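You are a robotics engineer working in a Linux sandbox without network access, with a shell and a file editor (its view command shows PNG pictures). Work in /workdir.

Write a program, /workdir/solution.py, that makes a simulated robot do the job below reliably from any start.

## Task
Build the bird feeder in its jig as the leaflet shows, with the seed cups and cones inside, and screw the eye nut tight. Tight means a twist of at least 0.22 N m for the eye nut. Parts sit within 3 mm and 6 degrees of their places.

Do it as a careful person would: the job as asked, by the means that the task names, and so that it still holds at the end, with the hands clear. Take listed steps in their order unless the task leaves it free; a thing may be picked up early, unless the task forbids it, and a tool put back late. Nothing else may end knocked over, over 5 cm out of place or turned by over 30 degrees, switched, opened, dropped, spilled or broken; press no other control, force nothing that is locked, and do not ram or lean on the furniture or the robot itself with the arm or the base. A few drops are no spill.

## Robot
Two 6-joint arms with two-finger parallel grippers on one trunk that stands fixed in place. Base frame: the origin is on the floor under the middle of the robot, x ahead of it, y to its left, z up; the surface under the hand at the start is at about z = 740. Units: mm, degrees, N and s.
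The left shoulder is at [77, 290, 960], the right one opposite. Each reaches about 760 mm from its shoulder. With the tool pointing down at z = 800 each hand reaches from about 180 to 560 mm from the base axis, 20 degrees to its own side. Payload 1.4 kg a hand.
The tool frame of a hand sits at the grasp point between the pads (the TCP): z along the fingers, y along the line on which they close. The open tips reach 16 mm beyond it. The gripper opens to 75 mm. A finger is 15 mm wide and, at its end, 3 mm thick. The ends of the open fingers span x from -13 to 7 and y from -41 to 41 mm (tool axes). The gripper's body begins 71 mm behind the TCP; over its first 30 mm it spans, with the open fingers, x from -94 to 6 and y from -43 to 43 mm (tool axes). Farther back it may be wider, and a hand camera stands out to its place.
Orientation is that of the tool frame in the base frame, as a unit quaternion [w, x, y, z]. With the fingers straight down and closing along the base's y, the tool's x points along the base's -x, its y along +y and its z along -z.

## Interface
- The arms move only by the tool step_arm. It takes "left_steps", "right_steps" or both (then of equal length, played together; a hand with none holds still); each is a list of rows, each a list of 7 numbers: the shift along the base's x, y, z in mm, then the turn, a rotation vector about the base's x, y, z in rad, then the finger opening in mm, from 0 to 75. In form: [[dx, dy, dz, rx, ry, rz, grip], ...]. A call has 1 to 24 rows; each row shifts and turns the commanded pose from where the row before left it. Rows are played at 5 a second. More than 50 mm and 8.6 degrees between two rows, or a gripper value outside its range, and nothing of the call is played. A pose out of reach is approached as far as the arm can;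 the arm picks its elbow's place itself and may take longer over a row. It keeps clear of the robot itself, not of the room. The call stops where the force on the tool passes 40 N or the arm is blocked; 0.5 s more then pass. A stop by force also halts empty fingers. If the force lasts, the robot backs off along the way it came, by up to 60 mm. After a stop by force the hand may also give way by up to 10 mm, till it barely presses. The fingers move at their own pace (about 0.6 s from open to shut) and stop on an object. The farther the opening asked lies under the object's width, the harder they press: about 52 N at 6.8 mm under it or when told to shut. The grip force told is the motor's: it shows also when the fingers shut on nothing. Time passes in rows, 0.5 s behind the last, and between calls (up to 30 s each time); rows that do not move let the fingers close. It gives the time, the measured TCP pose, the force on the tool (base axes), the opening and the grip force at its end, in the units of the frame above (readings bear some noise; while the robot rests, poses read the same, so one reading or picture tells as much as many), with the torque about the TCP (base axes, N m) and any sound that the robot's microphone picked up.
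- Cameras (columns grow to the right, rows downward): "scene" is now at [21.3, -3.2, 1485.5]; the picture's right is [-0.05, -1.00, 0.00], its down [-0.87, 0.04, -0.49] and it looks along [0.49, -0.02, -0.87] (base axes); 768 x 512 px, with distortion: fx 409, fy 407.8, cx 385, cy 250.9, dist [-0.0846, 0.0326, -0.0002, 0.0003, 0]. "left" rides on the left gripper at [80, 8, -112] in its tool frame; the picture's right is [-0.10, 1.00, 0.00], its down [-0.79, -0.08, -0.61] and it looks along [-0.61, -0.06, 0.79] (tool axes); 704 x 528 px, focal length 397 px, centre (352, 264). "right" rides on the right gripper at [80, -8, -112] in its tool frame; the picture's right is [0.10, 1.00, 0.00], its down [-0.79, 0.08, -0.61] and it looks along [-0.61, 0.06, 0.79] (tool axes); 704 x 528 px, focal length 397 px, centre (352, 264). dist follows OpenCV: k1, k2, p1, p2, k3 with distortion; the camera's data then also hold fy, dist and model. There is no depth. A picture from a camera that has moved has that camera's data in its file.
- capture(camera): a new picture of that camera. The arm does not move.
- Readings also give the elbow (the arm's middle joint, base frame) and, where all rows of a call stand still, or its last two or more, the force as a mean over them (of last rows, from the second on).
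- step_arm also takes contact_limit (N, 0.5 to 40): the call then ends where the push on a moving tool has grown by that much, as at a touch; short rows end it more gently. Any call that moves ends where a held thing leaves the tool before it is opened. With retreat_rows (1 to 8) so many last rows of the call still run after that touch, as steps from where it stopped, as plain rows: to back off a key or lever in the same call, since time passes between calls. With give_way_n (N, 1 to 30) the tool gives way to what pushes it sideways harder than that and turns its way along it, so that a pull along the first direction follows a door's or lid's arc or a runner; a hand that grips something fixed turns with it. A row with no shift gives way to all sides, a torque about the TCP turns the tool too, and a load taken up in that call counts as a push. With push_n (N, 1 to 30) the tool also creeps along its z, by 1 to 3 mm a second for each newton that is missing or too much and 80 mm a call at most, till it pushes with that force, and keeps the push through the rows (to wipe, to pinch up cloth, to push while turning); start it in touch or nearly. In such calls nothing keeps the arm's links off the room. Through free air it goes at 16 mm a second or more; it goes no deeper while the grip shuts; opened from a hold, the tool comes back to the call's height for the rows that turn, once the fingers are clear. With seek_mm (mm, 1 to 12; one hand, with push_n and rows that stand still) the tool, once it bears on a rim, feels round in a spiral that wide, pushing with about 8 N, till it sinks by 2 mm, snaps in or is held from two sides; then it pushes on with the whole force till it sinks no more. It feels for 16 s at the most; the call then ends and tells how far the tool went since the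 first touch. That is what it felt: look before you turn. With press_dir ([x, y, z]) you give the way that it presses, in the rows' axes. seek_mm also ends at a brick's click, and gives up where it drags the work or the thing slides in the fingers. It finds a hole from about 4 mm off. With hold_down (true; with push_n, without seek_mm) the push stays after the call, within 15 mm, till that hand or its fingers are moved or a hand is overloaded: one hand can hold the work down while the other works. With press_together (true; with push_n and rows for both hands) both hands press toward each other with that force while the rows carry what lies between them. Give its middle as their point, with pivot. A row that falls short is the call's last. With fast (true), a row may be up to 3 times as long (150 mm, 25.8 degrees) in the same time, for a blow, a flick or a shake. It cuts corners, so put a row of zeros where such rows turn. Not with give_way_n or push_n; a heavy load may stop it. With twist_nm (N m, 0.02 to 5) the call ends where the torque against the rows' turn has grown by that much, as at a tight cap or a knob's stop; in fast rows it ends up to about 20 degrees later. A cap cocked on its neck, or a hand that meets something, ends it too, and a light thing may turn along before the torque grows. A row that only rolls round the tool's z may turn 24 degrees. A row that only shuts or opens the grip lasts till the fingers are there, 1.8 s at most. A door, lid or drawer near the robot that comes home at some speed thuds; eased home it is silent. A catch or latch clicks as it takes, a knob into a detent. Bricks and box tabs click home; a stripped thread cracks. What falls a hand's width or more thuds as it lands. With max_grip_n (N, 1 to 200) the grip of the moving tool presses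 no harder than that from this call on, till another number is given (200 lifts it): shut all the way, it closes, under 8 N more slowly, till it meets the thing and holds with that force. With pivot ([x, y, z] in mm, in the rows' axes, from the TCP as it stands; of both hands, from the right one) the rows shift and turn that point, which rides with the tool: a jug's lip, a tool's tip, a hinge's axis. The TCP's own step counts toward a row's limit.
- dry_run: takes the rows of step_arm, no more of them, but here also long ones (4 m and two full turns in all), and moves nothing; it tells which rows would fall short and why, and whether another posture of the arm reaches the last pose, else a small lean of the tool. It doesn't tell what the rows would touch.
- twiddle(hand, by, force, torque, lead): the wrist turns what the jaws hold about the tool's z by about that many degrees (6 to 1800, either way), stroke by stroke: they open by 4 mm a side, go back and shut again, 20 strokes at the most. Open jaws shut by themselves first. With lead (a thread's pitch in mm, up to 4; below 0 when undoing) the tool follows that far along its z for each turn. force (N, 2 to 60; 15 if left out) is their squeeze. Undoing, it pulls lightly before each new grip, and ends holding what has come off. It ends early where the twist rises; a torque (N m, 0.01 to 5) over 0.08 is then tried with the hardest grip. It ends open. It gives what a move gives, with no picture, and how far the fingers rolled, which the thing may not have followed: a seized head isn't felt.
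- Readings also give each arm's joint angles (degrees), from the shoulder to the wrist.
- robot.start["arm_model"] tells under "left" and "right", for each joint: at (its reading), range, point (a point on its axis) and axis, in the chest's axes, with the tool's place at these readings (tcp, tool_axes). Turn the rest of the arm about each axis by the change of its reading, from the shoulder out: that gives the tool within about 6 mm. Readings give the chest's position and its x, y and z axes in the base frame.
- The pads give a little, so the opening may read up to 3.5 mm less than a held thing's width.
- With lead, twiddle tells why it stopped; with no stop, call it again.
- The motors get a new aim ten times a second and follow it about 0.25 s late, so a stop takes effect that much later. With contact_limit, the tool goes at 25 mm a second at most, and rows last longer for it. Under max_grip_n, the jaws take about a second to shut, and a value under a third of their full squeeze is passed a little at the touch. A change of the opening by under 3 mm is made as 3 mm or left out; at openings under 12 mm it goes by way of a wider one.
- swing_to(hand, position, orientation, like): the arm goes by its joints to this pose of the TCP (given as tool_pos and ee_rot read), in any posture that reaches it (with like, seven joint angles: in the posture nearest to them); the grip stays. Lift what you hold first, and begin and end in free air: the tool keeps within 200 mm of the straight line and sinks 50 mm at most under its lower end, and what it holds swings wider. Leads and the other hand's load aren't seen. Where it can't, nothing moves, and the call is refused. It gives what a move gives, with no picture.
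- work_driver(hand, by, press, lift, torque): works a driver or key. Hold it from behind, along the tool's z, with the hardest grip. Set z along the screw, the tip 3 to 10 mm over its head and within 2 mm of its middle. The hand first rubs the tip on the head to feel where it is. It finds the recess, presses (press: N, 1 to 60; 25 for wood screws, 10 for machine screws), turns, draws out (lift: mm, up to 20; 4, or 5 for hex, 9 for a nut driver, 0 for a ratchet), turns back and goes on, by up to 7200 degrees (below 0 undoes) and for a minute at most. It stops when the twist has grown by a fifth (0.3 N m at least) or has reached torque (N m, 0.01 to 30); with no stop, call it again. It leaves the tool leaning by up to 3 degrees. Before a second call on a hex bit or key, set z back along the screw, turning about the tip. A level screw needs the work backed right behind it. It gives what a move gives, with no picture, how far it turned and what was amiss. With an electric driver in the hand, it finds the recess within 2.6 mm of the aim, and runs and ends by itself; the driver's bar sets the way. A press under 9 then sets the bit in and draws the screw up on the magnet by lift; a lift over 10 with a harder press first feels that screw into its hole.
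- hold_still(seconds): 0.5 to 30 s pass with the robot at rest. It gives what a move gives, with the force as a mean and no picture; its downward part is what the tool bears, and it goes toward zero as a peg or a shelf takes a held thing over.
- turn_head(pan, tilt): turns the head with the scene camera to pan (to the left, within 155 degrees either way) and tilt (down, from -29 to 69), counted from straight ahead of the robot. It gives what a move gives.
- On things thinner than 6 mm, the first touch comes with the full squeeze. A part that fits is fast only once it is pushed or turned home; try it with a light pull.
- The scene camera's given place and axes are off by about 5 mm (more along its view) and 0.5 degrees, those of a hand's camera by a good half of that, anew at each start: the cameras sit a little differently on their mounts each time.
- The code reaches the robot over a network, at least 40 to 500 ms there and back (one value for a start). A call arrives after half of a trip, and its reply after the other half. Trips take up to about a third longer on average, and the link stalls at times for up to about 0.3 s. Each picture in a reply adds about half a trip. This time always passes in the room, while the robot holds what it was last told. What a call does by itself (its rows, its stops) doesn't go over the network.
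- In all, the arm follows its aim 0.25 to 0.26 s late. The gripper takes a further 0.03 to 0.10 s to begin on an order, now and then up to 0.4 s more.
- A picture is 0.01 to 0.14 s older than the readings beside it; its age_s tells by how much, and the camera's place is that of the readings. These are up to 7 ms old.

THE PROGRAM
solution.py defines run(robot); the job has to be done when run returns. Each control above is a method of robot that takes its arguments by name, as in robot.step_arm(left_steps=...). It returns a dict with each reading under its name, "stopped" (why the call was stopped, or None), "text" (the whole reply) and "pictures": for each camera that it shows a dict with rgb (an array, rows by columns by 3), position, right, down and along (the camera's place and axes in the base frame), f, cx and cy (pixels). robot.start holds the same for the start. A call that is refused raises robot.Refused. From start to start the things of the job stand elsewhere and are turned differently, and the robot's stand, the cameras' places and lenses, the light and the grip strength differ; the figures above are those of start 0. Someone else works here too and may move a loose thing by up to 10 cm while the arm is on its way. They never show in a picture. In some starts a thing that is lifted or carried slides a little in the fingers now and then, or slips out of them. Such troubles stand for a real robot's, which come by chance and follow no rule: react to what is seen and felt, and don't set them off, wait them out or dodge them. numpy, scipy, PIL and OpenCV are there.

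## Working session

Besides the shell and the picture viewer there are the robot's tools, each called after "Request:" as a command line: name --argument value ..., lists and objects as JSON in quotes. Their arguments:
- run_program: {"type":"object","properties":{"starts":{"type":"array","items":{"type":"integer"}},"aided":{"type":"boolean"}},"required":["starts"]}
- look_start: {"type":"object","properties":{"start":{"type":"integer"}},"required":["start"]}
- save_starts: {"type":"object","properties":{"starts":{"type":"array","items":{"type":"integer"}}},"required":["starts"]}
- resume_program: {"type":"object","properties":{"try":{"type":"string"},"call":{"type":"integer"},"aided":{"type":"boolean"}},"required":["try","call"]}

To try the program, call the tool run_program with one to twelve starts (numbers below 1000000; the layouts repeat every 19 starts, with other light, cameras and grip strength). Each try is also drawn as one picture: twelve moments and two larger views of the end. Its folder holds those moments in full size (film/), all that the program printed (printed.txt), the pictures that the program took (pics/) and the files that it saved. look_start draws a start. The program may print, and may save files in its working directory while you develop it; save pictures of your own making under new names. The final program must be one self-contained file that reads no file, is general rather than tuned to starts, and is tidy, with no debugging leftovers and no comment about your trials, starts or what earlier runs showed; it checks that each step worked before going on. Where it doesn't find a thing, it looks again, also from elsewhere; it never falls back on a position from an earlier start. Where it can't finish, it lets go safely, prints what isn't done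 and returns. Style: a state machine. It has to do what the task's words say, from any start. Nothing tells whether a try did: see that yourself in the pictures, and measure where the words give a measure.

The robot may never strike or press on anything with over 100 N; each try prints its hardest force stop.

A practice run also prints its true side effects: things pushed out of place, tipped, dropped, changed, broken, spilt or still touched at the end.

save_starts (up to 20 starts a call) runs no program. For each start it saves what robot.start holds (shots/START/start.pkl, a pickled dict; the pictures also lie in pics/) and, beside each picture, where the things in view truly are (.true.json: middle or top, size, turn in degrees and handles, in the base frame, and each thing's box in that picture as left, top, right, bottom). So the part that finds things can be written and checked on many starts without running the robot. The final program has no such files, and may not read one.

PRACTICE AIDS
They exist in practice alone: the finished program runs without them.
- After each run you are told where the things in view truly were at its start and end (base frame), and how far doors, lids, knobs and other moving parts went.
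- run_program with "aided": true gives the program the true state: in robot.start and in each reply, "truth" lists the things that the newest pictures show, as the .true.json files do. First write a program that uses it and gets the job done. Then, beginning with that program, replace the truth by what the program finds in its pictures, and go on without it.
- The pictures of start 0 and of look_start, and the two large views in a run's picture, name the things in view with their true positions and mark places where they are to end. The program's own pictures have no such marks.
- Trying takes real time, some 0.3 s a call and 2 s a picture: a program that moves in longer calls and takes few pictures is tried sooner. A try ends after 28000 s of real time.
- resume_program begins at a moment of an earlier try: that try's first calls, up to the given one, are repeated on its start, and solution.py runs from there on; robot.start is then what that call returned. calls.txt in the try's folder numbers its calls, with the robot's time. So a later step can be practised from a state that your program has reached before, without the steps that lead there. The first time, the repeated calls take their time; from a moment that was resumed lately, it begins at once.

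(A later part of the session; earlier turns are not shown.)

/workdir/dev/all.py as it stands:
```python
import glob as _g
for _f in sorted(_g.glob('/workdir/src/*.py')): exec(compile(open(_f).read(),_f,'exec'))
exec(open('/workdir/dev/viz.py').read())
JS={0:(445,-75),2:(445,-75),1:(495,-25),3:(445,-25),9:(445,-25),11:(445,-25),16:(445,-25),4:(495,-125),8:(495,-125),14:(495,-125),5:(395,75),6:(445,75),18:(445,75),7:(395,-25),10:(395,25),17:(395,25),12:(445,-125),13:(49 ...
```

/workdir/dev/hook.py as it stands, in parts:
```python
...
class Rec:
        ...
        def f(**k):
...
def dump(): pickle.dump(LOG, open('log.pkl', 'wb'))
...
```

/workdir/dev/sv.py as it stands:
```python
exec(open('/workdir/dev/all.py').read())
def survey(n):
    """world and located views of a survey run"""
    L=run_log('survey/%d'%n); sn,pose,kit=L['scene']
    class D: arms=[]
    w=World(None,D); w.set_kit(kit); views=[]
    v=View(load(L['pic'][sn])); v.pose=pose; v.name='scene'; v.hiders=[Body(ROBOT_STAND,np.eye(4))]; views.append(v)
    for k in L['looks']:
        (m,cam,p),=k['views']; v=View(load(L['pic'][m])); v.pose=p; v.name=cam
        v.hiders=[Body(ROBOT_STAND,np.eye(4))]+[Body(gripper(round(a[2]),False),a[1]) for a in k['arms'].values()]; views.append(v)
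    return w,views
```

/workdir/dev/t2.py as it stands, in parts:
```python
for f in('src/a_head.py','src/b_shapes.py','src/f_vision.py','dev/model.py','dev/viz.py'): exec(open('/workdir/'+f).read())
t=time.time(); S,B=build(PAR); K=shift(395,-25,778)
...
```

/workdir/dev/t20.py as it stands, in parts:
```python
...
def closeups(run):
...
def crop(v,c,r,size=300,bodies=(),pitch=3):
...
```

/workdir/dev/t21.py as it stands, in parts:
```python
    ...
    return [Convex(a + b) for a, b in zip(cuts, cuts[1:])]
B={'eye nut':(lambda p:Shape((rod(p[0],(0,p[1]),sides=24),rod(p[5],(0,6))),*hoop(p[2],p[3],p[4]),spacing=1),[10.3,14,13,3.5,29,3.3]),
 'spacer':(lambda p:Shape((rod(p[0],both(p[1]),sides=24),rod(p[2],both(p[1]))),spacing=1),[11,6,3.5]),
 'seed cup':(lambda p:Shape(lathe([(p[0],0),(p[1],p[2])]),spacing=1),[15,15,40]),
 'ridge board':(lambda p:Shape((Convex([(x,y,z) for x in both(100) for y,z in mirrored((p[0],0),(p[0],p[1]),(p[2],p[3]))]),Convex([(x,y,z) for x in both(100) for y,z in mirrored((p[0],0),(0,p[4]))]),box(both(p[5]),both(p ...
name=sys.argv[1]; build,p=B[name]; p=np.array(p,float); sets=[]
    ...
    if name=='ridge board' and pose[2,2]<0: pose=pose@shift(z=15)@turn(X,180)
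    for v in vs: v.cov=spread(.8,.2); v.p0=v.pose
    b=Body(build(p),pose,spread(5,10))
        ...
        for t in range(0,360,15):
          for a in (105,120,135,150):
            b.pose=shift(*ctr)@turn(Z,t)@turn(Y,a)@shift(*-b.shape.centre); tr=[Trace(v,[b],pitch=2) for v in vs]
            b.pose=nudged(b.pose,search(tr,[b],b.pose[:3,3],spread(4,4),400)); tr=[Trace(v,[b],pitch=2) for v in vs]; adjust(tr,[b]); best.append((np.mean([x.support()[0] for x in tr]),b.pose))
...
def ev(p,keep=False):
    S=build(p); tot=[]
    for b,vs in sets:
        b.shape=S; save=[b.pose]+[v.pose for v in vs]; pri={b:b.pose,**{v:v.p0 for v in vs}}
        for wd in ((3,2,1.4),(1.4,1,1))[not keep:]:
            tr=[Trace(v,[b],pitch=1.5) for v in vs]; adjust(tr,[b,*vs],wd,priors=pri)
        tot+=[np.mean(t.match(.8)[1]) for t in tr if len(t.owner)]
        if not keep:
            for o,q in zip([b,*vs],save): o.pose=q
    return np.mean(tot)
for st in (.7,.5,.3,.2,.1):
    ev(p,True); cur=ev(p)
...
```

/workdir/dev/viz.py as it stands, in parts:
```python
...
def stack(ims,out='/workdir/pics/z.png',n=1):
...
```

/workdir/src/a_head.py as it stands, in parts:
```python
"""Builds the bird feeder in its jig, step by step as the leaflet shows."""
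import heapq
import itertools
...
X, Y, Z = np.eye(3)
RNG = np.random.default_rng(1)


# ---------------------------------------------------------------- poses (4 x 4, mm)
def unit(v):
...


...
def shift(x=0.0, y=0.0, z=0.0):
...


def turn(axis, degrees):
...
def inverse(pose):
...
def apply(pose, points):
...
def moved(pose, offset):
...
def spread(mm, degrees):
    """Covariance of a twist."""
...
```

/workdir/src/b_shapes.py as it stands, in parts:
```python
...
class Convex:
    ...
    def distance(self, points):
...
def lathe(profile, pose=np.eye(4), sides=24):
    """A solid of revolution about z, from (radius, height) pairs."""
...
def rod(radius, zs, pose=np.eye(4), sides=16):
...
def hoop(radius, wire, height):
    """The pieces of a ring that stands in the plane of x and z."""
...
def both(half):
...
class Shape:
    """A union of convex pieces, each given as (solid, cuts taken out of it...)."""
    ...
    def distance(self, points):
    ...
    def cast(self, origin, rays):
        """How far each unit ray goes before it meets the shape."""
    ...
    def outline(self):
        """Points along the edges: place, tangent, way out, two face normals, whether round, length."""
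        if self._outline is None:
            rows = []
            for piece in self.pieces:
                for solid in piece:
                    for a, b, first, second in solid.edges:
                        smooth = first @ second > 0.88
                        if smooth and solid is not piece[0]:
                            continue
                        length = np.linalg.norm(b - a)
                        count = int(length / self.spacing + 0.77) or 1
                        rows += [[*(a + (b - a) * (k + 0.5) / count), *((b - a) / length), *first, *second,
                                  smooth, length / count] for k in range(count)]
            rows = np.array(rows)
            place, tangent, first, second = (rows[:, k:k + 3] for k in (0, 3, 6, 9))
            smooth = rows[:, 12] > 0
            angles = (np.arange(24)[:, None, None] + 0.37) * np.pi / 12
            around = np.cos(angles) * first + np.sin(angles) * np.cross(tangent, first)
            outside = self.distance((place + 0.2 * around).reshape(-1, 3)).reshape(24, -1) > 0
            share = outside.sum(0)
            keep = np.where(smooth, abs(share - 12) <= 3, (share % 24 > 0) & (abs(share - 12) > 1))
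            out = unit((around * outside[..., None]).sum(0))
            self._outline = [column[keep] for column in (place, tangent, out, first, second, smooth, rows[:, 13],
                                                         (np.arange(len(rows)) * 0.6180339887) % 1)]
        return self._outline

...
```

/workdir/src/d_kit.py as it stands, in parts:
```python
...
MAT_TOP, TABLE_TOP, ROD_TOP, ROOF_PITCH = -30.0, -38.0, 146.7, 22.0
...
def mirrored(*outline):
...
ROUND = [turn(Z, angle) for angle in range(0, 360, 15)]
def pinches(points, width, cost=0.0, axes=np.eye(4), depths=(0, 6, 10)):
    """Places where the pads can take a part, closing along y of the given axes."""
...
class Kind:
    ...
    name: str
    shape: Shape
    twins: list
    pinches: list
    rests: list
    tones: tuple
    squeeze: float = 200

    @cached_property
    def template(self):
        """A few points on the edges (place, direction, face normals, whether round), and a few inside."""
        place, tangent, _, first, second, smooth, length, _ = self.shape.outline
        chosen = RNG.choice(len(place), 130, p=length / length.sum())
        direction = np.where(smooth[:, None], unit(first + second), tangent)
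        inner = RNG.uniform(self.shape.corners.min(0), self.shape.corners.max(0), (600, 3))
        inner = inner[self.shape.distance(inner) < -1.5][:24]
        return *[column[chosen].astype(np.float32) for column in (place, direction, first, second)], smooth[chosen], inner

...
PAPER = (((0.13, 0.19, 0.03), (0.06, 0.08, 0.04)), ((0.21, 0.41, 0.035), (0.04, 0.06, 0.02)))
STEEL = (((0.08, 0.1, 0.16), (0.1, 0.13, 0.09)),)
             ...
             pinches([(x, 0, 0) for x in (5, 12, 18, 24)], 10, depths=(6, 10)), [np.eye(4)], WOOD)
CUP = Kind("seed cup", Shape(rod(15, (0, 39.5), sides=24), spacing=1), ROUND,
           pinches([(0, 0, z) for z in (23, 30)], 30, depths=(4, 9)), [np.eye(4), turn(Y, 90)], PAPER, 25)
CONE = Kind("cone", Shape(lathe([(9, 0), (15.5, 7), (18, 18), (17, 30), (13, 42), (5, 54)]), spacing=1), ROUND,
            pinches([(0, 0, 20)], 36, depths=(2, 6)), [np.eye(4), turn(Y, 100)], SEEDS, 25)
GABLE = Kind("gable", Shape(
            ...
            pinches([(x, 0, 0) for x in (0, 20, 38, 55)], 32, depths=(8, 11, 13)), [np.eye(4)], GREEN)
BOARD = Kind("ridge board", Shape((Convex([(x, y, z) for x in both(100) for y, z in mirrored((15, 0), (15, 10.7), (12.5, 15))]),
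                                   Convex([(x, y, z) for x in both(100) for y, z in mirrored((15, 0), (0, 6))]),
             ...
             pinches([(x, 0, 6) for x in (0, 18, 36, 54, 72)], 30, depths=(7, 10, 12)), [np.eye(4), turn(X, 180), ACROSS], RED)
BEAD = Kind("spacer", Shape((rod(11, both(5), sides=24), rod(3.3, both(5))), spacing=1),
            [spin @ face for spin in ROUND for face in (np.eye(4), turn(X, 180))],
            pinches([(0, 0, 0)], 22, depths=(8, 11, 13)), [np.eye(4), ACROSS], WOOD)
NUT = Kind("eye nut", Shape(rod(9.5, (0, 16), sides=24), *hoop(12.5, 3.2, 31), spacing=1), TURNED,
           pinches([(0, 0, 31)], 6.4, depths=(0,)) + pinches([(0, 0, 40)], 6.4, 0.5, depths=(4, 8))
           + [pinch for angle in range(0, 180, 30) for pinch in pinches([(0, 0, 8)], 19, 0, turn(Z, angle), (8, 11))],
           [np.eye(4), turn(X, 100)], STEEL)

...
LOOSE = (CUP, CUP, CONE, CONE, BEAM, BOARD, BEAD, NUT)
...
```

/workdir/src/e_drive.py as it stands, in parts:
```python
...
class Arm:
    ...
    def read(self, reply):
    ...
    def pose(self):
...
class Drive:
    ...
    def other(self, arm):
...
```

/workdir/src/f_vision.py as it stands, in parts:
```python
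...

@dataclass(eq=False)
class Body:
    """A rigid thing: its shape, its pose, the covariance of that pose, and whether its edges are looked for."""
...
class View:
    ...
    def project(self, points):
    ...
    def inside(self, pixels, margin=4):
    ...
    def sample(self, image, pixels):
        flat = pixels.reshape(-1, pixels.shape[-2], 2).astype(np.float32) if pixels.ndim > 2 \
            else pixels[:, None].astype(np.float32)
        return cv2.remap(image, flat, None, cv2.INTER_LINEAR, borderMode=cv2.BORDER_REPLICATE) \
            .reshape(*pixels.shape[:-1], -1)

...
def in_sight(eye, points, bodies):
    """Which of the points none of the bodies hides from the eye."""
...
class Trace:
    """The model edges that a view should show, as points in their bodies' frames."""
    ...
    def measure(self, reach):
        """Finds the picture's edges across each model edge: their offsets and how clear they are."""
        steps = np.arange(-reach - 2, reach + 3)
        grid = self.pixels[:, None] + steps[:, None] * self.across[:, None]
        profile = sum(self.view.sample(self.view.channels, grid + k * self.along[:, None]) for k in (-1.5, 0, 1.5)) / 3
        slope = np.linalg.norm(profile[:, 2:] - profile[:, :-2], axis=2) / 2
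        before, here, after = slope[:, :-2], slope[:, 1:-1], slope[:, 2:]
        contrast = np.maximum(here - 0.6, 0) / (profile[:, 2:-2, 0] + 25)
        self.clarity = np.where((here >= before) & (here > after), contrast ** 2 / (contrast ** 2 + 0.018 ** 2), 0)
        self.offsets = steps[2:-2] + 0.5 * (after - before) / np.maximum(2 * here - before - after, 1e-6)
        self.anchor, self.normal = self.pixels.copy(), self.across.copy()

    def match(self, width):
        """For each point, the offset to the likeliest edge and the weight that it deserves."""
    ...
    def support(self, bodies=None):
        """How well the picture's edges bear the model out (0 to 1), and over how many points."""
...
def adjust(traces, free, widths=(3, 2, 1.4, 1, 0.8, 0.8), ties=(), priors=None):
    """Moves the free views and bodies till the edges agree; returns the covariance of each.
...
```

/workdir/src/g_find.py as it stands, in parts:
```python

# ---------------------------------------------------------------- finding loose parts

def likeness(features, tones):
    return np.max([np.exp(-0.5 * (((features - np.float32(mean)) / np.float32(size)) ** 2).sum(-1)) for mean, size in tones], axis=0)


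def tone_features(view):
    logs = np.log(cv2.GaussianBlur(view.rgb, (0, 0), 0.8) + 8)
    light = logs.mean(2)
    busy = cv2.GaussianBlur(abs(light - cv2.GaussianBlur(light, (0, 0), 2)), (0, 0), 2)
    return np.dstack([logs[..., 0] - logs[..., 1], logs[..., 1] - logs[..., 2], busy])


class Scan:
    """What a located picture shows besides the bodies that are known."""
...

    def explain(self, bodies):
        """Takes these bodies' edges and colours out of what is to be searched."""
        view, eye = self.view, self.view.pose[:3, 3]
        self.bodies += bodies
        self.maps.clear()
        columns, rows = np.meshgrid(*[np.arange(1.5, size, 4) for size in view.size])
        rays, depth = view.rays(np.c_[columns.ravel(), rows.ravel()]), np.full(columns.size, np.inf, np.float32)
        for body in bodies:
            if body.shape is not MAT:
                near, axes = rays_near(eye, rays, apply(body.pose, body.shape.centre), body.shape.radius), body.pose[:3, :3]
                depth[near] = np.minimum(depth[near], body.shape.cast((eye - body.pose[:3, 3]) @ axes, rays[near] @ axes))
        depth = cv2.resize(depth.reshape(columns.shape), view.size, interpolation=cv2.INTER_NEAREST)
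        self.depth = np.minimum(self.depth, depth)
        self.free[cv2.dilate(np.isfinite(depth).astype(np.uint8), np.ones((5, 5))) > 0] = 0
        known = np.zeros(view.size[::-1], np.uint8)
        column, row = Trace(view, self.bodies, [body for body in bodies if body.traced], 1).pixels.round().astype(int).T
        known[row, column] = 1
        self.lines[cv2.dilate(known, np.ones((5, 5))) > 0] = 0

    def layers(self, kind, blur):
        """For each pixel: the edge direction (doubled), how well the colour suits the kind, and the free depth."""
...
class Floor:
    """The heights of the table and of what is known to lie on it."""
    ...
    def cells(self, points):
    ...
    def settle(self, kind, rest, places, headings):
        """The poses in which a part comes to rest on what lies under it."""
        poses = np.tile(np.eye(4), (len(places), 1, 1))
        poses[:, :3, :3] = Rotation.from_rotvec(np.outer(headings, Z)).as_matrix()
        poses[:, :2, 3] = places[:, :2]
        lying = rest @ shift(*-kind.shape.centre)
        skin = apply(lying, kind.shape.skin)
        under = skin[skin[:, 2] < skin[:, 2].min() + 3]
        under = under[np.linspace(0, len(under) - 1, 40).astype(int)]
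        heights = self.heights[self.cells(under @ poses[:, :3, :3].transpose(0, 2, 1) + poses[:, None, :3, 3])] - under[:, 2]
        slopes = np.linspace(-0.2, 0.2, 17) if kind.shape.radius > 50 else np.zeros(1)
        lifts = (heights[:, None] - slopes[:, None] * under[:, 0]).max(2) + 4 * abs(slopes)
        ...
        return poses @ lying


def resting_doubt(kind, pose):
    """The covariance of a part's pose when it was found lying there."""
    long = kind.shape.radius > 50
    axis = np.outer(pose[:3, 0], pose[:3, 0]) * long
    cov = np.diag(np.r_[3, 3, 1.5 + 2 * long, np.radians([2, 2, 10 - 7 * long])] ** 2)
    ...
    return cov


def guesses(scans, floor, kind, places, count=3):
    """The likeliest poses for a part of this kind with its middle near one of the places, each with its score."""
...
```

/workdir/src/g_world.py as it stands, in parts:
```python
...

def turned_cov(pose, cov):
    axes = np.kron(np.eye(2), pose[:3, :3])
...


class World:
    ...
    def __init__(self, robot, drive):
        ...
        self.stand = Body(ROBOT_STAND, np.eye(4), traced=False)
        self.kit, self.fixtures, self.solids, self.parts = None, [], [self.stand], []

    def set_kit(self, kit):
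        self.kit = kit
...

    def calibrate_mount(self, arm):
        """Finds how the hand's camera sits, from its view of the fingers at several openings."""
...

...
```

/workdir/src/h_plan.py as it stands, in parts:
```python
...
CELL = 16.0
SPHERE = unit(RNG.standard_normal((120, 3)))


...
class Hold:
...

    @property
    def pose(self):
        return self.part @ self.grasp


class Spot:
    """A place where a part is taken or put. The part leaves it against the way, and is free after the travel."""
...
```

View /workdir/pics/z.png

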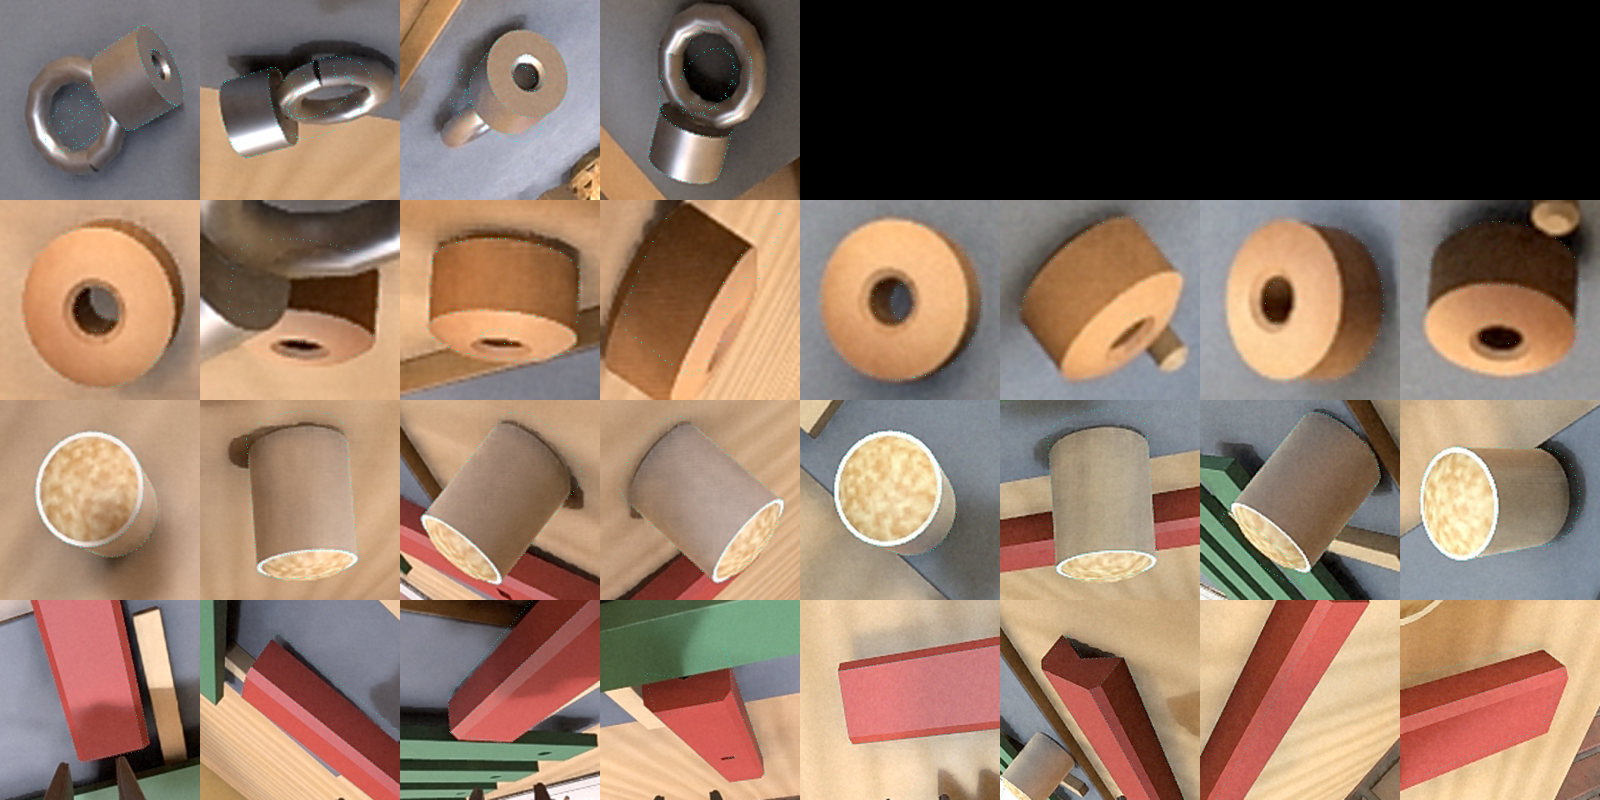

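```bash
cd /workdir && python3 - <<'E'
p='dev/t21.py'; s=open(p).read()
s=s.replace("tot+=[np.mean(t.match(.8)[1]) for t in tr if len(t.owner)]","tot+=[np.sum(t.match(.8)[1]-.2)/300 for t in tr if len(t.owner)]")
s=s.replace("[15,15,40]","[15,15,36]").replace("[15,11,13,15,6,3.6]","[15,12,12,15,6,3.6]").replace("[10.3,14,13,3.5,29,3.3]","[10.5,14.2,13,3.5,29,4]")
s=s.replace("    for v in vs: v.cov","    if name=='seed cup': pose=moved(pose,Z*2)\n    for v in vs: v.cov").replace("for st in (.7,.5,.3,.2,.1)","for st in (.5,.3,.15)")
open(p,'w').write(s)
E
(python3 dev/t21.py "eye nut" > /tmp/a.txt 2>&1 &  for k in "seed cup" "ridge board"; do python3 dev/t21.py "$k" 2>&1 |tail -3; done; wait; tail -2 /tmp/a.txt); python3 -c "
import cv2,numpy as np
cv2.imwrite('/workdir/pics/z.png',np.vstack([cv2.imread('/workdir/pics/z_%s.png'%k)[-300:] for k in('nut','cup','ard')]))"
```

```text
[15.15 15.2  36.  ] 0.339
[454.74 462.38 740.09] [-0.   -0.01  1.  ] [-0.04 -1.   -0.01] low 739.9726024827718
[326.44 373.69 747.11] [ 0.   -0.01  1.  ] [ 0.56 -0.83 -0.01] low 747.0097319122967
[14.85 11.85 12.   14.85  5.85  3.95] 0.617
[528.52 431.04 744.08] [-0.02  0.06  1.  ] [ 1.   -0.02  0.02] low 737.7386710981112
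[322.59 450.31 741.04] [-0. -0.  1.] [-0.02  1.    0.  ] low 740.8177784865892
[10.5  14.2  13.3   4.   28.7   4.35] 0.279
[ 302.01 -413.93  761.75] [ 0.82  0.5  -0.26] [-0.53  0.85 -0.04] low 737.3038905143342
```

View /workdir/pics/z.png

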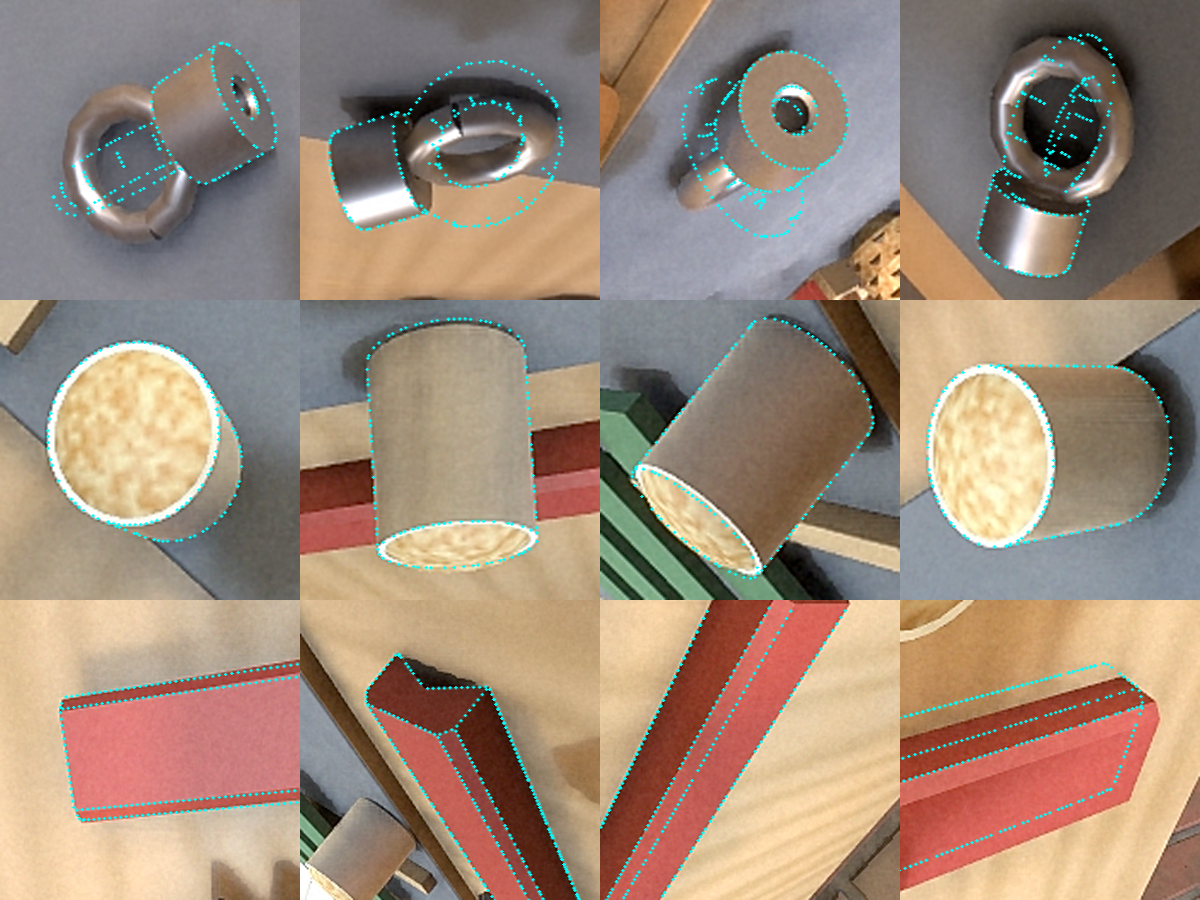

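```bash
cd /workdir && python3 - <<'E'
p='dev/t21.py'; s=open(p).read()
s=s.replace("for a in (105,120,135,150)","for a in (105,)").replace("turn(Y,a)@shift","turn(X,a)@shift")
open(p,'w').write(s)
E
python3 dev/t21.py "eye nut" 2>&1 | tail -3; python3 - <<'E'
__name__='x'; exec(open('/workdir/dev/t20.py').read())
S=Shape(lathe([(9,0),(14,5),(17,14),(17.5,24),(15.5,35),(11,46),(4,54)]),spacing=1); ims=[]
c=[(pose,v) for n,pose,v in closeups('runs/017_start45') if n=='cone']; b=Body(S,shift(*c[0][0][:2,3],748),np.diag(np.r_[3,3,.1,.001,.001,.001]**2))
tr=[Trace(v,[b],pitch=2) for _,v in c]; adjust(tr,[b]); print(b.pose[:3,3])
stack([cv2.imread('pics/z_nut.png'),np.hstack([crop(v,apply(b.pose,S.centre),38,300,[b]) for _,v in c])])
E
```

```text
[10.5 14.2 12.5  3.2 29.   4.5] 0.456
[10.65 14.35 12.5   3.5  28.7   4.35] 0.476
[ 302.1  -413.92  760.62] [ 0.82  0.51 -0.25] [0.21 0.13 0.97] low 746.7369218674575
[ 264.56 -106.05  747.76]
```

View /workdir/pics/z.png

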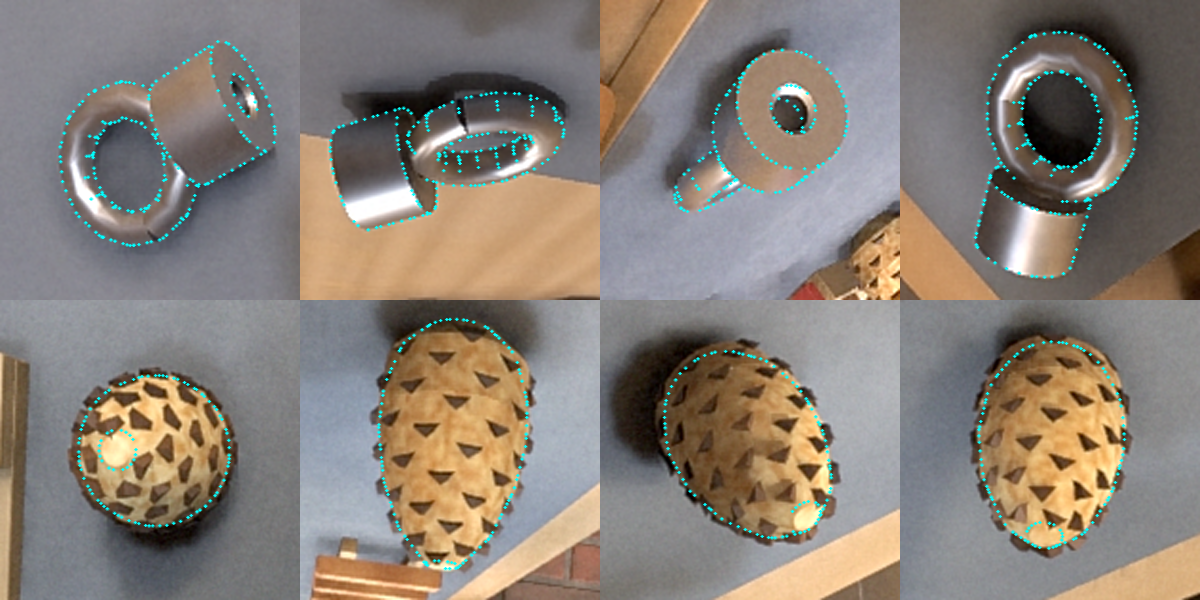

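```bash
cd /workdir && grep -h -o '"name": "seeded cone"[^}]*' shots/0/pics/000_scene.true.json | head -1; python3 - <<'E'
p='src/d_kit.py'; s=open(p).read()
def rep(a,b):
    global s
    assert a in s, a
    s=s.replace(a,b)
rep('Shape(rod(15, (0, 39.5), sides=24), spacing=1), ROUND,\n           pinches([(0, 0, z) for z in (23, 30)], 30, depths=(4, 9))','Shape(rod(15.1, (0, 36), sides=24), spacing=1), ROUND,\n           pinches([(0, 0, z) for z in (22, 28)], 30, depths=(3, 8))')
rep('[(9, 0), (15.5, 7), (18, 18), (17, 30), (13, 42), (5, 54)]','[(13.5, 0), (17.5, 7), (19, 17), (18.2, 29), (15, 41), (10, 50), (4, 54)]')
rep('pinches([(0, 0, 20)], 36, depths=(2, 6))','pinches([(0, 0, 20)], 37, depths=(2, 6))')
rep('mirrored((15, 0), (15, 10.7), (12.5, 15))','mirrored((15, 0), (15, 12), (12, 15))')
rep('Shape((rod(11, both(5), sides=24), rod(3.3, both(5))), spacing=1)','Shape((rod(11.1, both(5.1), sides=24), rod(3.4, both(5.1))), spacing=1)')
rep('Shape(rod(9.5, (0, 16), sides=24), *hoop(12.5, 3.2, 31), spacing=1)','Shape((rod(10.5, (0, 14.2), sides=24), rod(3.6, (0, 8))), *hoop(12.5, 3.4, 28.7), spacing=1)')
rep('''pinches([(0, 0, 31)], 6.4, depths=(0,)) + pinches([(0, 0, 40)], 6.4, 0.5, depths=(4, 8))
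           + [pinch for angle in range(0, 180, 30) for pinch in pinches([(0, 0, 8)], 19, 0, turn(Z, angle), (8, 11))],
           [np.eye(4), turn(X, 100)], STEEL)''','''pinches([(0, 0, 38)], 7, depths=(2,)) + pinches([(0, 0, 28.7)], 32, 1, turn(Z, 90), (8, 12))
           + [pinch for angle in range(0, 180, 30) for pinch in pinches([(0, 0, 7)], 21, 0, turn(Z, angle), (8, 11))],
           [np.eye(4), turn(X, 104.5)], STEEL)''')
open(p,'w').write(s)

p='src/g_find.py'; s=open(p).read()
a=s.index('def guesses(')
s=s[:a]+'''def guesses(scans, floor, kind, rest, places):
    """The likeliest poses for a part that lies in this way with its middle near one of the places, each with its score."""
    middles = np.c_[places[:, :2], floor.heights[floor.cells(places)] + np.ptp(apply(rest, kind.shape.skin)[:, 2]) / 2]
    appeal = np.zeros(len(places))
    for scan in scans:
        values, seen, _ = scan.read(scan.layers(kind, 3), apply(inverse(scan.view.pose), middles).T[None])
        appeal += (seen * values[..., 2])[0]
    spots = middles[np.argsort(-appeal - 0.25 * RNG.gumbel(size=len(appeal)))[:500]]
    spots = np.repeat(spots, 8 if kind.long else 4, 0)
    headings = RNG.uniform(0, 2 * np.pi, len(spots))
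    for blur in (5, 4, 3, 2, 1.5, 1.5):
        poses = floor.settle(kind, rest, spots, headings)
        scores = sum(scan.score(kind, poses, blur) for scan in scans)
        order, best = np.argsort(-scores), []
        while len(order) and len(best) < 20:
            near = np.linalg.norm(spots[order, :2] - spots[order[0], :2], axis=1) < 0.6 * kind.shape.radius + 8
            best += list(np.resize(order[near][:4], 4))
            order = order[~near]
        draws = RNG.standard_normal((25 * len(best), 4)) * (np.arange(25 * len(best))[:, None] % 25 > 0)
        spots, headings = np.repeat(spots[best], 25, 0), np.repeat(headings[best], 25)
        spots[:, :2] += blur * (0.7 * draws[:, :2] + 0.03 * kind.shape.radius * draws[:, 3:] * np.c_[np.cos(headings), np.sin(headings)])
        headings += draws[:, 2] * blur / kind.shape.radius * RNG.choice((1, 1, 5), len(spots))
    return [(scores[k], poses[k]) for k in best[::4]]


def fitted(scans, kind, pose):
    """A guess brought onto the pictures' edges: how strongly they speak for it, and the part."""
    part = Part(kind.shape, pose, resting_doubt(kind, pose), False, kind)
    for widths in ((2.5, 1.8, 1.3), (1.3, 1, 1)):
        traces = [Trace(scan.view, [*scan.bodies, part], [part], 2) for scan in scans]
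        cov = adjust(traces, [part], widths, priors={part: pose})[part]
    part.cov = cov + spread(1, 1.5)
    shares, counts = np.array([trace.support() for trace in traces]).T
    scores = [scan.score(kind, part.pose[None], 1.2)[0] for scan in scans]
    return sum(scores) + 2 * (shares - 0.35) @ counts / max(counts.max(), 1), part


def seeds_on_top(scans, pose):
    """Whether the top of a cup at this pose looks more like seeds than its bottom does."""
    disc, evidence = SPHERE * (10, 10, 0), 0
    for scan, (height, sign) in itertools.product(scans, ((37, 1), (0, -1))):
        points, eye = apply(pose @ shift(z=height), disc), scan.view.pose[:3, 3]
        pixels, sight = scan.view.project(points), eye - points[0]
        yellow = scan.view.sample(scan.features, pixels)[:, 1] - np.mean([mean[1] for mean, _ in PAPER])
        seen = in_sight(eye, points, scan.bodies) & scan.view.inside(pixels)
        evidence += sign * max(sign * sight @ pose[:3, 2], 0) / (sight @ sight) * (seen * yellow.clip(-0.1, 0.1)).mean()
    return evidence >= 0


def best_guess(scans, floor, kind, places):
    """The score and the part of this kind that the pictures show best near the places."""
    found = [(score, rank, pose) for rank, rest in enumerate(kind.rests) for score, pose in guesses(scans, floor, kind, rest, places)]
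    found.sort(key=lambda guess: -guess[0])
    fits = [(*fitted(scans, kind, pose), rank) for score, rank, pose in found[:6] if score >= found[0][0] - 0.3 * abs(found[0][0])]
    score, part, rank = max(fits, key=lambda fit: fit[0] * (1 - 0.15 * (fit[2] == 2)))
    if kind is CUP and rank and not seeds_on_top(scans, part.pose):
        part.pose = part.pose @ shift(z=36) @ turn(X, 180)
    return score, part
'''
s=s.replace("if kind.shape.radius > 50 else","if kind.long else").replace("    long = kind.shape.radius > 50\n","    long = kind.long\n")
s=s.replace('''# ---------------------------------------------------------------- finding loose parts
''','''# ---------------------------------------------------------------- finding loose parts

@dataclass(eq=False)
class Part(Body):
    """A part of the kit, with how deep it sits in its rack, its seat once it is in, and the arm that holds it."""
    kind: Kind = None
    travel: float = 0.0
    seat: Seat = None
    holder: Arm = None
    in_hand: np.ndarray = None
    play: np.ndarray = None

''')
open(p,'w').write(s)

p='src/d_kit.py'; s=open(p).read()
rep('''    @cached_property
    def template''','''    @property
    def long(self):
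        return self.shape.radius > 50

    @cached_property
    def template''')
open(p,'w').write(s)
p='src/h_plan.py'; s=open(p).read()
rep('SPHERE = unit(RNG.standard_normal((120, 3)))\n','')
open(p,'w').write(s)
p='src/a_head.py'; s=open(p).read()
rep('RNG = np.random.default_rng(1)\n','RNG = np.random.default_rng(1)\nSPHERE = Rotation.random(120, random_state=1).apply(Z)\n')
open(p,'w').write(s)
p='src/g_world.py'; s=open(p).read()
a=s.index('@dataclass'); b=s.index('def turned_cov')
s=s[:a]+s[b:]
rep('''        self.kit, self.fixtures, self.solids, self.parts = None, [], [self.stand], []
''','''        self.kit, self.fixtures, self.solids, self.parts = None, [], [self.stand], []
        self.missing, self.tints = list(LOOSE), {}
''')
rep('''    def calibrate_mount(''','''    def scan(self, view, camera):
        """Makes a located picture ready to be searched; the mat tells the camera's colour cast."""
        bodies = self.bodies()
        points = apply(self.kit, np.array(list(itertools.product(range(-180, 140, 20), range(-400, 400, 20), [MAT_TOP + 0.5]))))
        points = points[in_sight(view.pose[:3, 3], points, bodies) & view.inside(view.project(points))]
        if len(points) > 40 or camera not in self.tints:
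            self.tints[camera] = np.median(view.sample(tone_features(view), view.project(points)), 0) * np.float32((1, 1, 0))
        scan = Scan(view, self.tints[camera])
        scan.explain([Body(body.shape, body.pose, traced=body.traced) for body in bodies if body not in self.loose()])
        return scan

    def loose(self):
        return [part for part in self.parts if not part.seat and not part.holder]

    def lose(self, part):
        self.parts.remove(part)
        self.missing.append(part.kind)

    def take_stock(self, scans, places, enough):
        """Drops the parts that the scans don't show where they were, and looks for the missing ones near the places."""
        for part in self.loose():
            views = [Trace(scan.view, scan.bodies + self.loose(), [part], 2).measure(3).support() for scan in scans]
            if max([share for share, count in views if count > 25], default=1) < 0.45:
                self.lose(part)
        scans = [scan.copy(self.loose()) for scan in scans]
        found = {}
        while self.missing:
            floor = Floor(self.kit, self.fixtures + [part for part in self.parts if not part.holder])
            found = {kind: found.get(kind) or best_guess(scans, floor, kind, places) for kind in self.missing}
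            score, part = found.pop(max(found, key=lambda kind: found[kind][0]))
            if score < enough:
                break
            part.score = score
            self.missing.remove(part.kind)
            self.parts.append(part)
            for scan in scans:
                scan.explain([Body(part.shape, part.pose)])
            found = {kind: (score, other) for kind, (score, other) in found.items()
                     if part.shape.distance(apply(inverse(part.pose) @ other.pose, other.shape.skin)).min() > 5}

    def calibrate_mount(''')
open(p,'w').write(s)
p='src/f_vision.py'; s=open(p).read()
rep('''        self.anchor, self.normal = self.pixels.copy(), self.across.copy()
''','''        self.anchor, self.normal = self.pixels.copy(), self.across.copy()
        return self
''')
rep('''        flat = pixels.reshape(-1, pixels.shape[-2], 2)''','''        if not pixels.size:
            return np.zeros((*pixels.shape[:-1], image.shape[2]), np.float32)
        flat = pixels.reshape(-1, pixels.shape[-2], 2)''')
open(p,'w').write(s)
p='src/g_find.py'; s=open(p).read()
rep('''    def explain(self, bodies):''','''    def copy(self, parts):
        """The same scan with these parts known too."""
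        twin = copy.copy(self)
        twin.lines, twin.free = self.lines.copy(), self.free.copy()
        twin.explain([Body(part.shape, part.pose) for part in parts])
        return twin

    def explain(self, bodies):''')
rep('''        self.bodies += bodies
        self.maps.clear()
''','''        self.bodies, self.maps = self.bodies + bodies, {}
''')
open(p,'w').write(s)
p='src/a_head.py'; s=open(p).read()
rep('import heapq','import copy\nimport heapq')
open(p,'w').write(s)
E
cat > dev/t19.py <<'E'
__name__='x'; exec(open('/workdir/dev/t20.py').read()); exec(open('/workdir/dev/sv.py').read())
ims=[]; OUT={}
for n in eval(sys.argv[1]):
    w,vs=survey(n); t=time.time(); scans=[]; txt=''
    for v in vs:
        for b in v.hiders: b.traced=False
        w.bodies=lambda: w.fixtures+w.solids[:1]+w.parts+v.hiders; scans.append(w.scan(v,v.name))
    places=apply(w.kit,np.array([[x,y,0] for x in range(-215,155,5) for y in range(-560,560,5)]))
    w.take_stock(scans,places,-9); found=sorted(w.parts[12:],key=lambda p:p.kind.name)
    if len(found)!=8: print('LOST',len(w.parts))
    for b in found:
        kind,p,s=b.kind,b.pose,b.score
        txt+=' %s %.1f(%d,%d,%d|%d)'%(kind.name[-4:],s,*(apply(p,kind.shape.centre)-w.kit[:3,3]*(1,1,0)+(*JS[n%19],0)),np.degrees(np.arccos(p[2,2].clip(-1,1))))
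        best=max(scans,key=lambda sc:len(Trace(sc.view,sc.bodies+[b],[b],2).owner))
        ims.append(crop(best.view,apply(p,kind.shape.centre),min(kind.shape.radius*1.15+4,110),150,[Body(b.shape,p)],6))
    print(n,txt,round(time.time()-t),flush=True); OUT[n]=[(b.kind.name,inverse(w.kit)@b.pose) for b in found]
stack(ims,sys.argv[2],8); pickle.dump(OUT,open(sys.argv[2][:-4]+'.pkl','wb'))
E
export OMP_NUM_THREADS=1 OPENBLAS_NUM_THREADS=1; python3 dev/t19.py "range(19,29)" pics/z.png > /tmp/a.txt 2>&1 & python3 dev/t19.py "range(29,38)" pics/y.png >/tmp/b.txt 2>&1; wait; cat /tmp/a.txt /tmp/b.txt
```

```text
"name": "seeded cone", "centre": [278.0, -449.0, 775.0], "size": [36.0, 36.0, 54.0], "yaw": -178.0, "tilt": 0, "foot_top_z": [748.0, 802.0], "box": [603, 300, 629, 322]
19  cone 3.1(273,-305,775|1) cone 2.9(273,-447,774|1)  nut 0.8(590,-314,787|105) beam 4.0(480,-433,770|0) oard 5.5(442,388,752|163)  cup 3.4(278,239,764|2)  cup 2.8(290,398,758|2) acer 3.7(335,-429,753|0) 10
20  cone 4.0(427,-213,775|1) cone 2.8(340,52,775|2)  nut 1.4(522,-446,757|101) beam 4.0(535,-383,770|0) oard 5.6(480,430,747|178)  cup 5.2(371,-22,766|0)  cup 3.0(351,375,766|1) acer 5.3(449,-416,753|0) 7
21  cone 3.2(284,-177,774|0) cone 2.9(262,9,776|1)  nut 0.2(317,177,769|2) beam 3.8(482,-433,770|0) oard 4.7(496,353,754|173)  cup 3.2(357,375,755|93)  cup 2.7(273,387,758|1) acer 3.3(387,-480,753|1) 8
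22  cone 3.5(354,-158,774|1) cone 3.3(312,-75,774|1)  nut 2.2(303,-400,754|103) beam 4.4(464,-426,758|6) oard 4.7(518,427,750|177)  cup 4.2(446,458,758|2)  cup 3.5(299,25,766|0) acer 2.9(298,-458,745|0) 8
23  cone 4.1(364,-133,776|2) cone 2.6(320,-227,773|1)  nut 2.2(353,-413,757|103) beam 4.2(537,-483,769|0) oard 4.5(602,278,758|170)  cup 3.0(343,183,767|1)  cup 2.0(318,358,758|1) acer 3.2(527,-565,745|0) 8
24  cone 3.3(224,8,774|1) cone 3.3(238,127,775|1)  nut 0.4(389,-361,763|2) beam 4.2(432,-283,770|0) oard 4.5(522,513,744|178)  cup 3.2(246,444,765|0)  cup 2.4(324,561,757|1) acer 3.7(257,-193,753|2) 9
25  cone 4.4(560,-16,775|1) cone 3.3(341,-115,773|1)  nut 2.0(490,-352,747|104) beam 4.3(488,-282,770|0) oard 5.6(453,532,752|166)  cup 2.7(585,532,758|0)  cup 2.7(234,425,762|1) acer 3.0(388,-363,745|0) 8
26  cone 3.5(273,-107,774|0) cone 2.6(206,-415,774|1)  nut 1.8(279,-380,769|1) beam 3.3(413,-430,761|3) oard 4.8(334,450,743|178)  cup 3.4(335,371,766|1)  cup 0.7(433,-249,776|90) acer 3.8(279,-281,754|1) 7
27  cone 3.1(341,-208,774|0) cone 2.7(377,-46,774|2)  nut 1.1(363,-373,757|103) beam 2.8(574,-511,759|2) oard 4.4(443,268,757|176)  cup 3.8(484,370,758|2)  cup 2.1(421,383,759|2) acer 4.1(442,-527,752|1) 7
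28  cone 3.0(269,-271,774|3) cone 2.9(338,-491,766|1)  nut 2.2(294,-344,770|2) beam 5.0(453,-431,755|91) oard 5.0(474,421,753|174)  cup 3.2(314,76,765|1)  cup 3.0(262,345,765|1) acer 3.5(357,-316,754|0) 8
29  cone 4.0(264,39,775|0) cone 3.2(261,-194,775|0)  nut 2.0(227,-427,749|103) beam 4.2(435,-333,770|0) oard 4.0(438,407,760|177)  cup 3.8(366,523,757|2)  cup 2.6(245,475,752|93) acer 4.1(232,-292,753|4) 10
30  cone 3.4(374,-238,773|1) cone 2.0(238,-176,767|1)  nut 1.7(426,-435,755|104) beam 3.2(485,-383,769|0) oard 3.1(342,418,755|165)  cup 4.0(491,455,758|2)  cup 2.1(235,61,756|3) acer 2.5(333,-463,745|0) 8
31  cone 2.4(237,-332,767|1) cone 2.3(233,-82,765|1)  nut 3.2(416,-542,753|99) beam 4.0(484,-483,769|0) oard 5.7(408,337,748|176)  cup 2.9(527,346,758|2)  cup 2.2(305,348,756|1) acer 2.8(350,-525,753|0) 8
32  cone 3.4(348,-107,774|1) cone 2.9(311,-40,774|2)  nut 1.3(337,-389,756|103) beam 3.1(555,-355,766|4) oard 3.8(536,407,760|176)  cup 4.1(471,494,758|1)  cup 3.1(363,501,757|2) acer 3.6(410,-261,754|0) 7
33  cone 3.2(353,-110,776|2) cone 2.3(395,-593,766|1)  nut 2.1(344,-475,755|103) beam 3.8(575,-534,759|1) oard 4.0(302,243,757|177)  cup 3.6(424,336,758|1)  cup 3.6(372,209,765|2) acer 3.6(334,-401,754|0) 7
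34  cone 3.9(605,6,774|2) cone 2.9(346,-311,774|1)  nut 3.0(463,-508,747|105) beam 3.3(534,-433,770|0) oard 4.2(540,308,758|175)  cup 3.7(523,409,758|1)  cup 0.9(282,-5,755|90) acer 2.5(401,-497,749|89) 8
35  cone 3.4(330,-158,774|1) cone 3.1(265,-76,774|2)  nut 1.0(346,-404,768|2) beam 4.3(483,-383,770|0) oard 4.5(491,357,759|174)  cup 2.9(352,440,759|2)  cup 2.9(436,432,758|2) acer 3.7(424,-418,753|0) 8
36  cone 3.1(258,-24,773|1) cone 2.8(219,-266,774|2)  nut 1.7(268,-360,758|103) beam 4.0(433,-333,770|1) oard 4.1(502,477,748|178)  cup 3.2(321,509,758|1)  cup 2.9(264,104,766|2) acer 2.4(363,-404,745|0) 7
37  cone 3.3(297,9,774|1) cone 2.7(239,-264,768|0)  nut 1.4(426,-310,769|2) beam 4.4(487,-282,770|0) oard 5.3(477,529,748|13)  cup 3.3(273,553,759|2)  cup 2.7(297,396,767|1) acer 3.7(449,-362,745|0) 8
```

```bash
cd /workdir && python3 - <<'E'
p='src/b_shapes.py'; s=open(p).read()
a="            out = unit((around * outside[..., None]).sum(0))\n"
assert a in s
s=s.replace(a,a+"            first, second = (normal * np.sign((normal * out).sum(1, keepdims=True) + 1e-9) for normal in (first, second))\n")
open(p,'w').write(s)
__name__='x'; exec(open('/workdir/dev/t20.py').read()); exec(open('/workdir/dev/sv.py').read())
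ims=[]
for n in (19,21,24,27,35,32):
    w,vs=survey(n)
    for v in vs[3:]: ims.append(cv2.resize(v.rgb[:340,:420,::-1].astype(np.uint8),None,fx=.9,fy=.9))
stack(ims,'pics/z.png',4)
E
```

```text
(no output)
```

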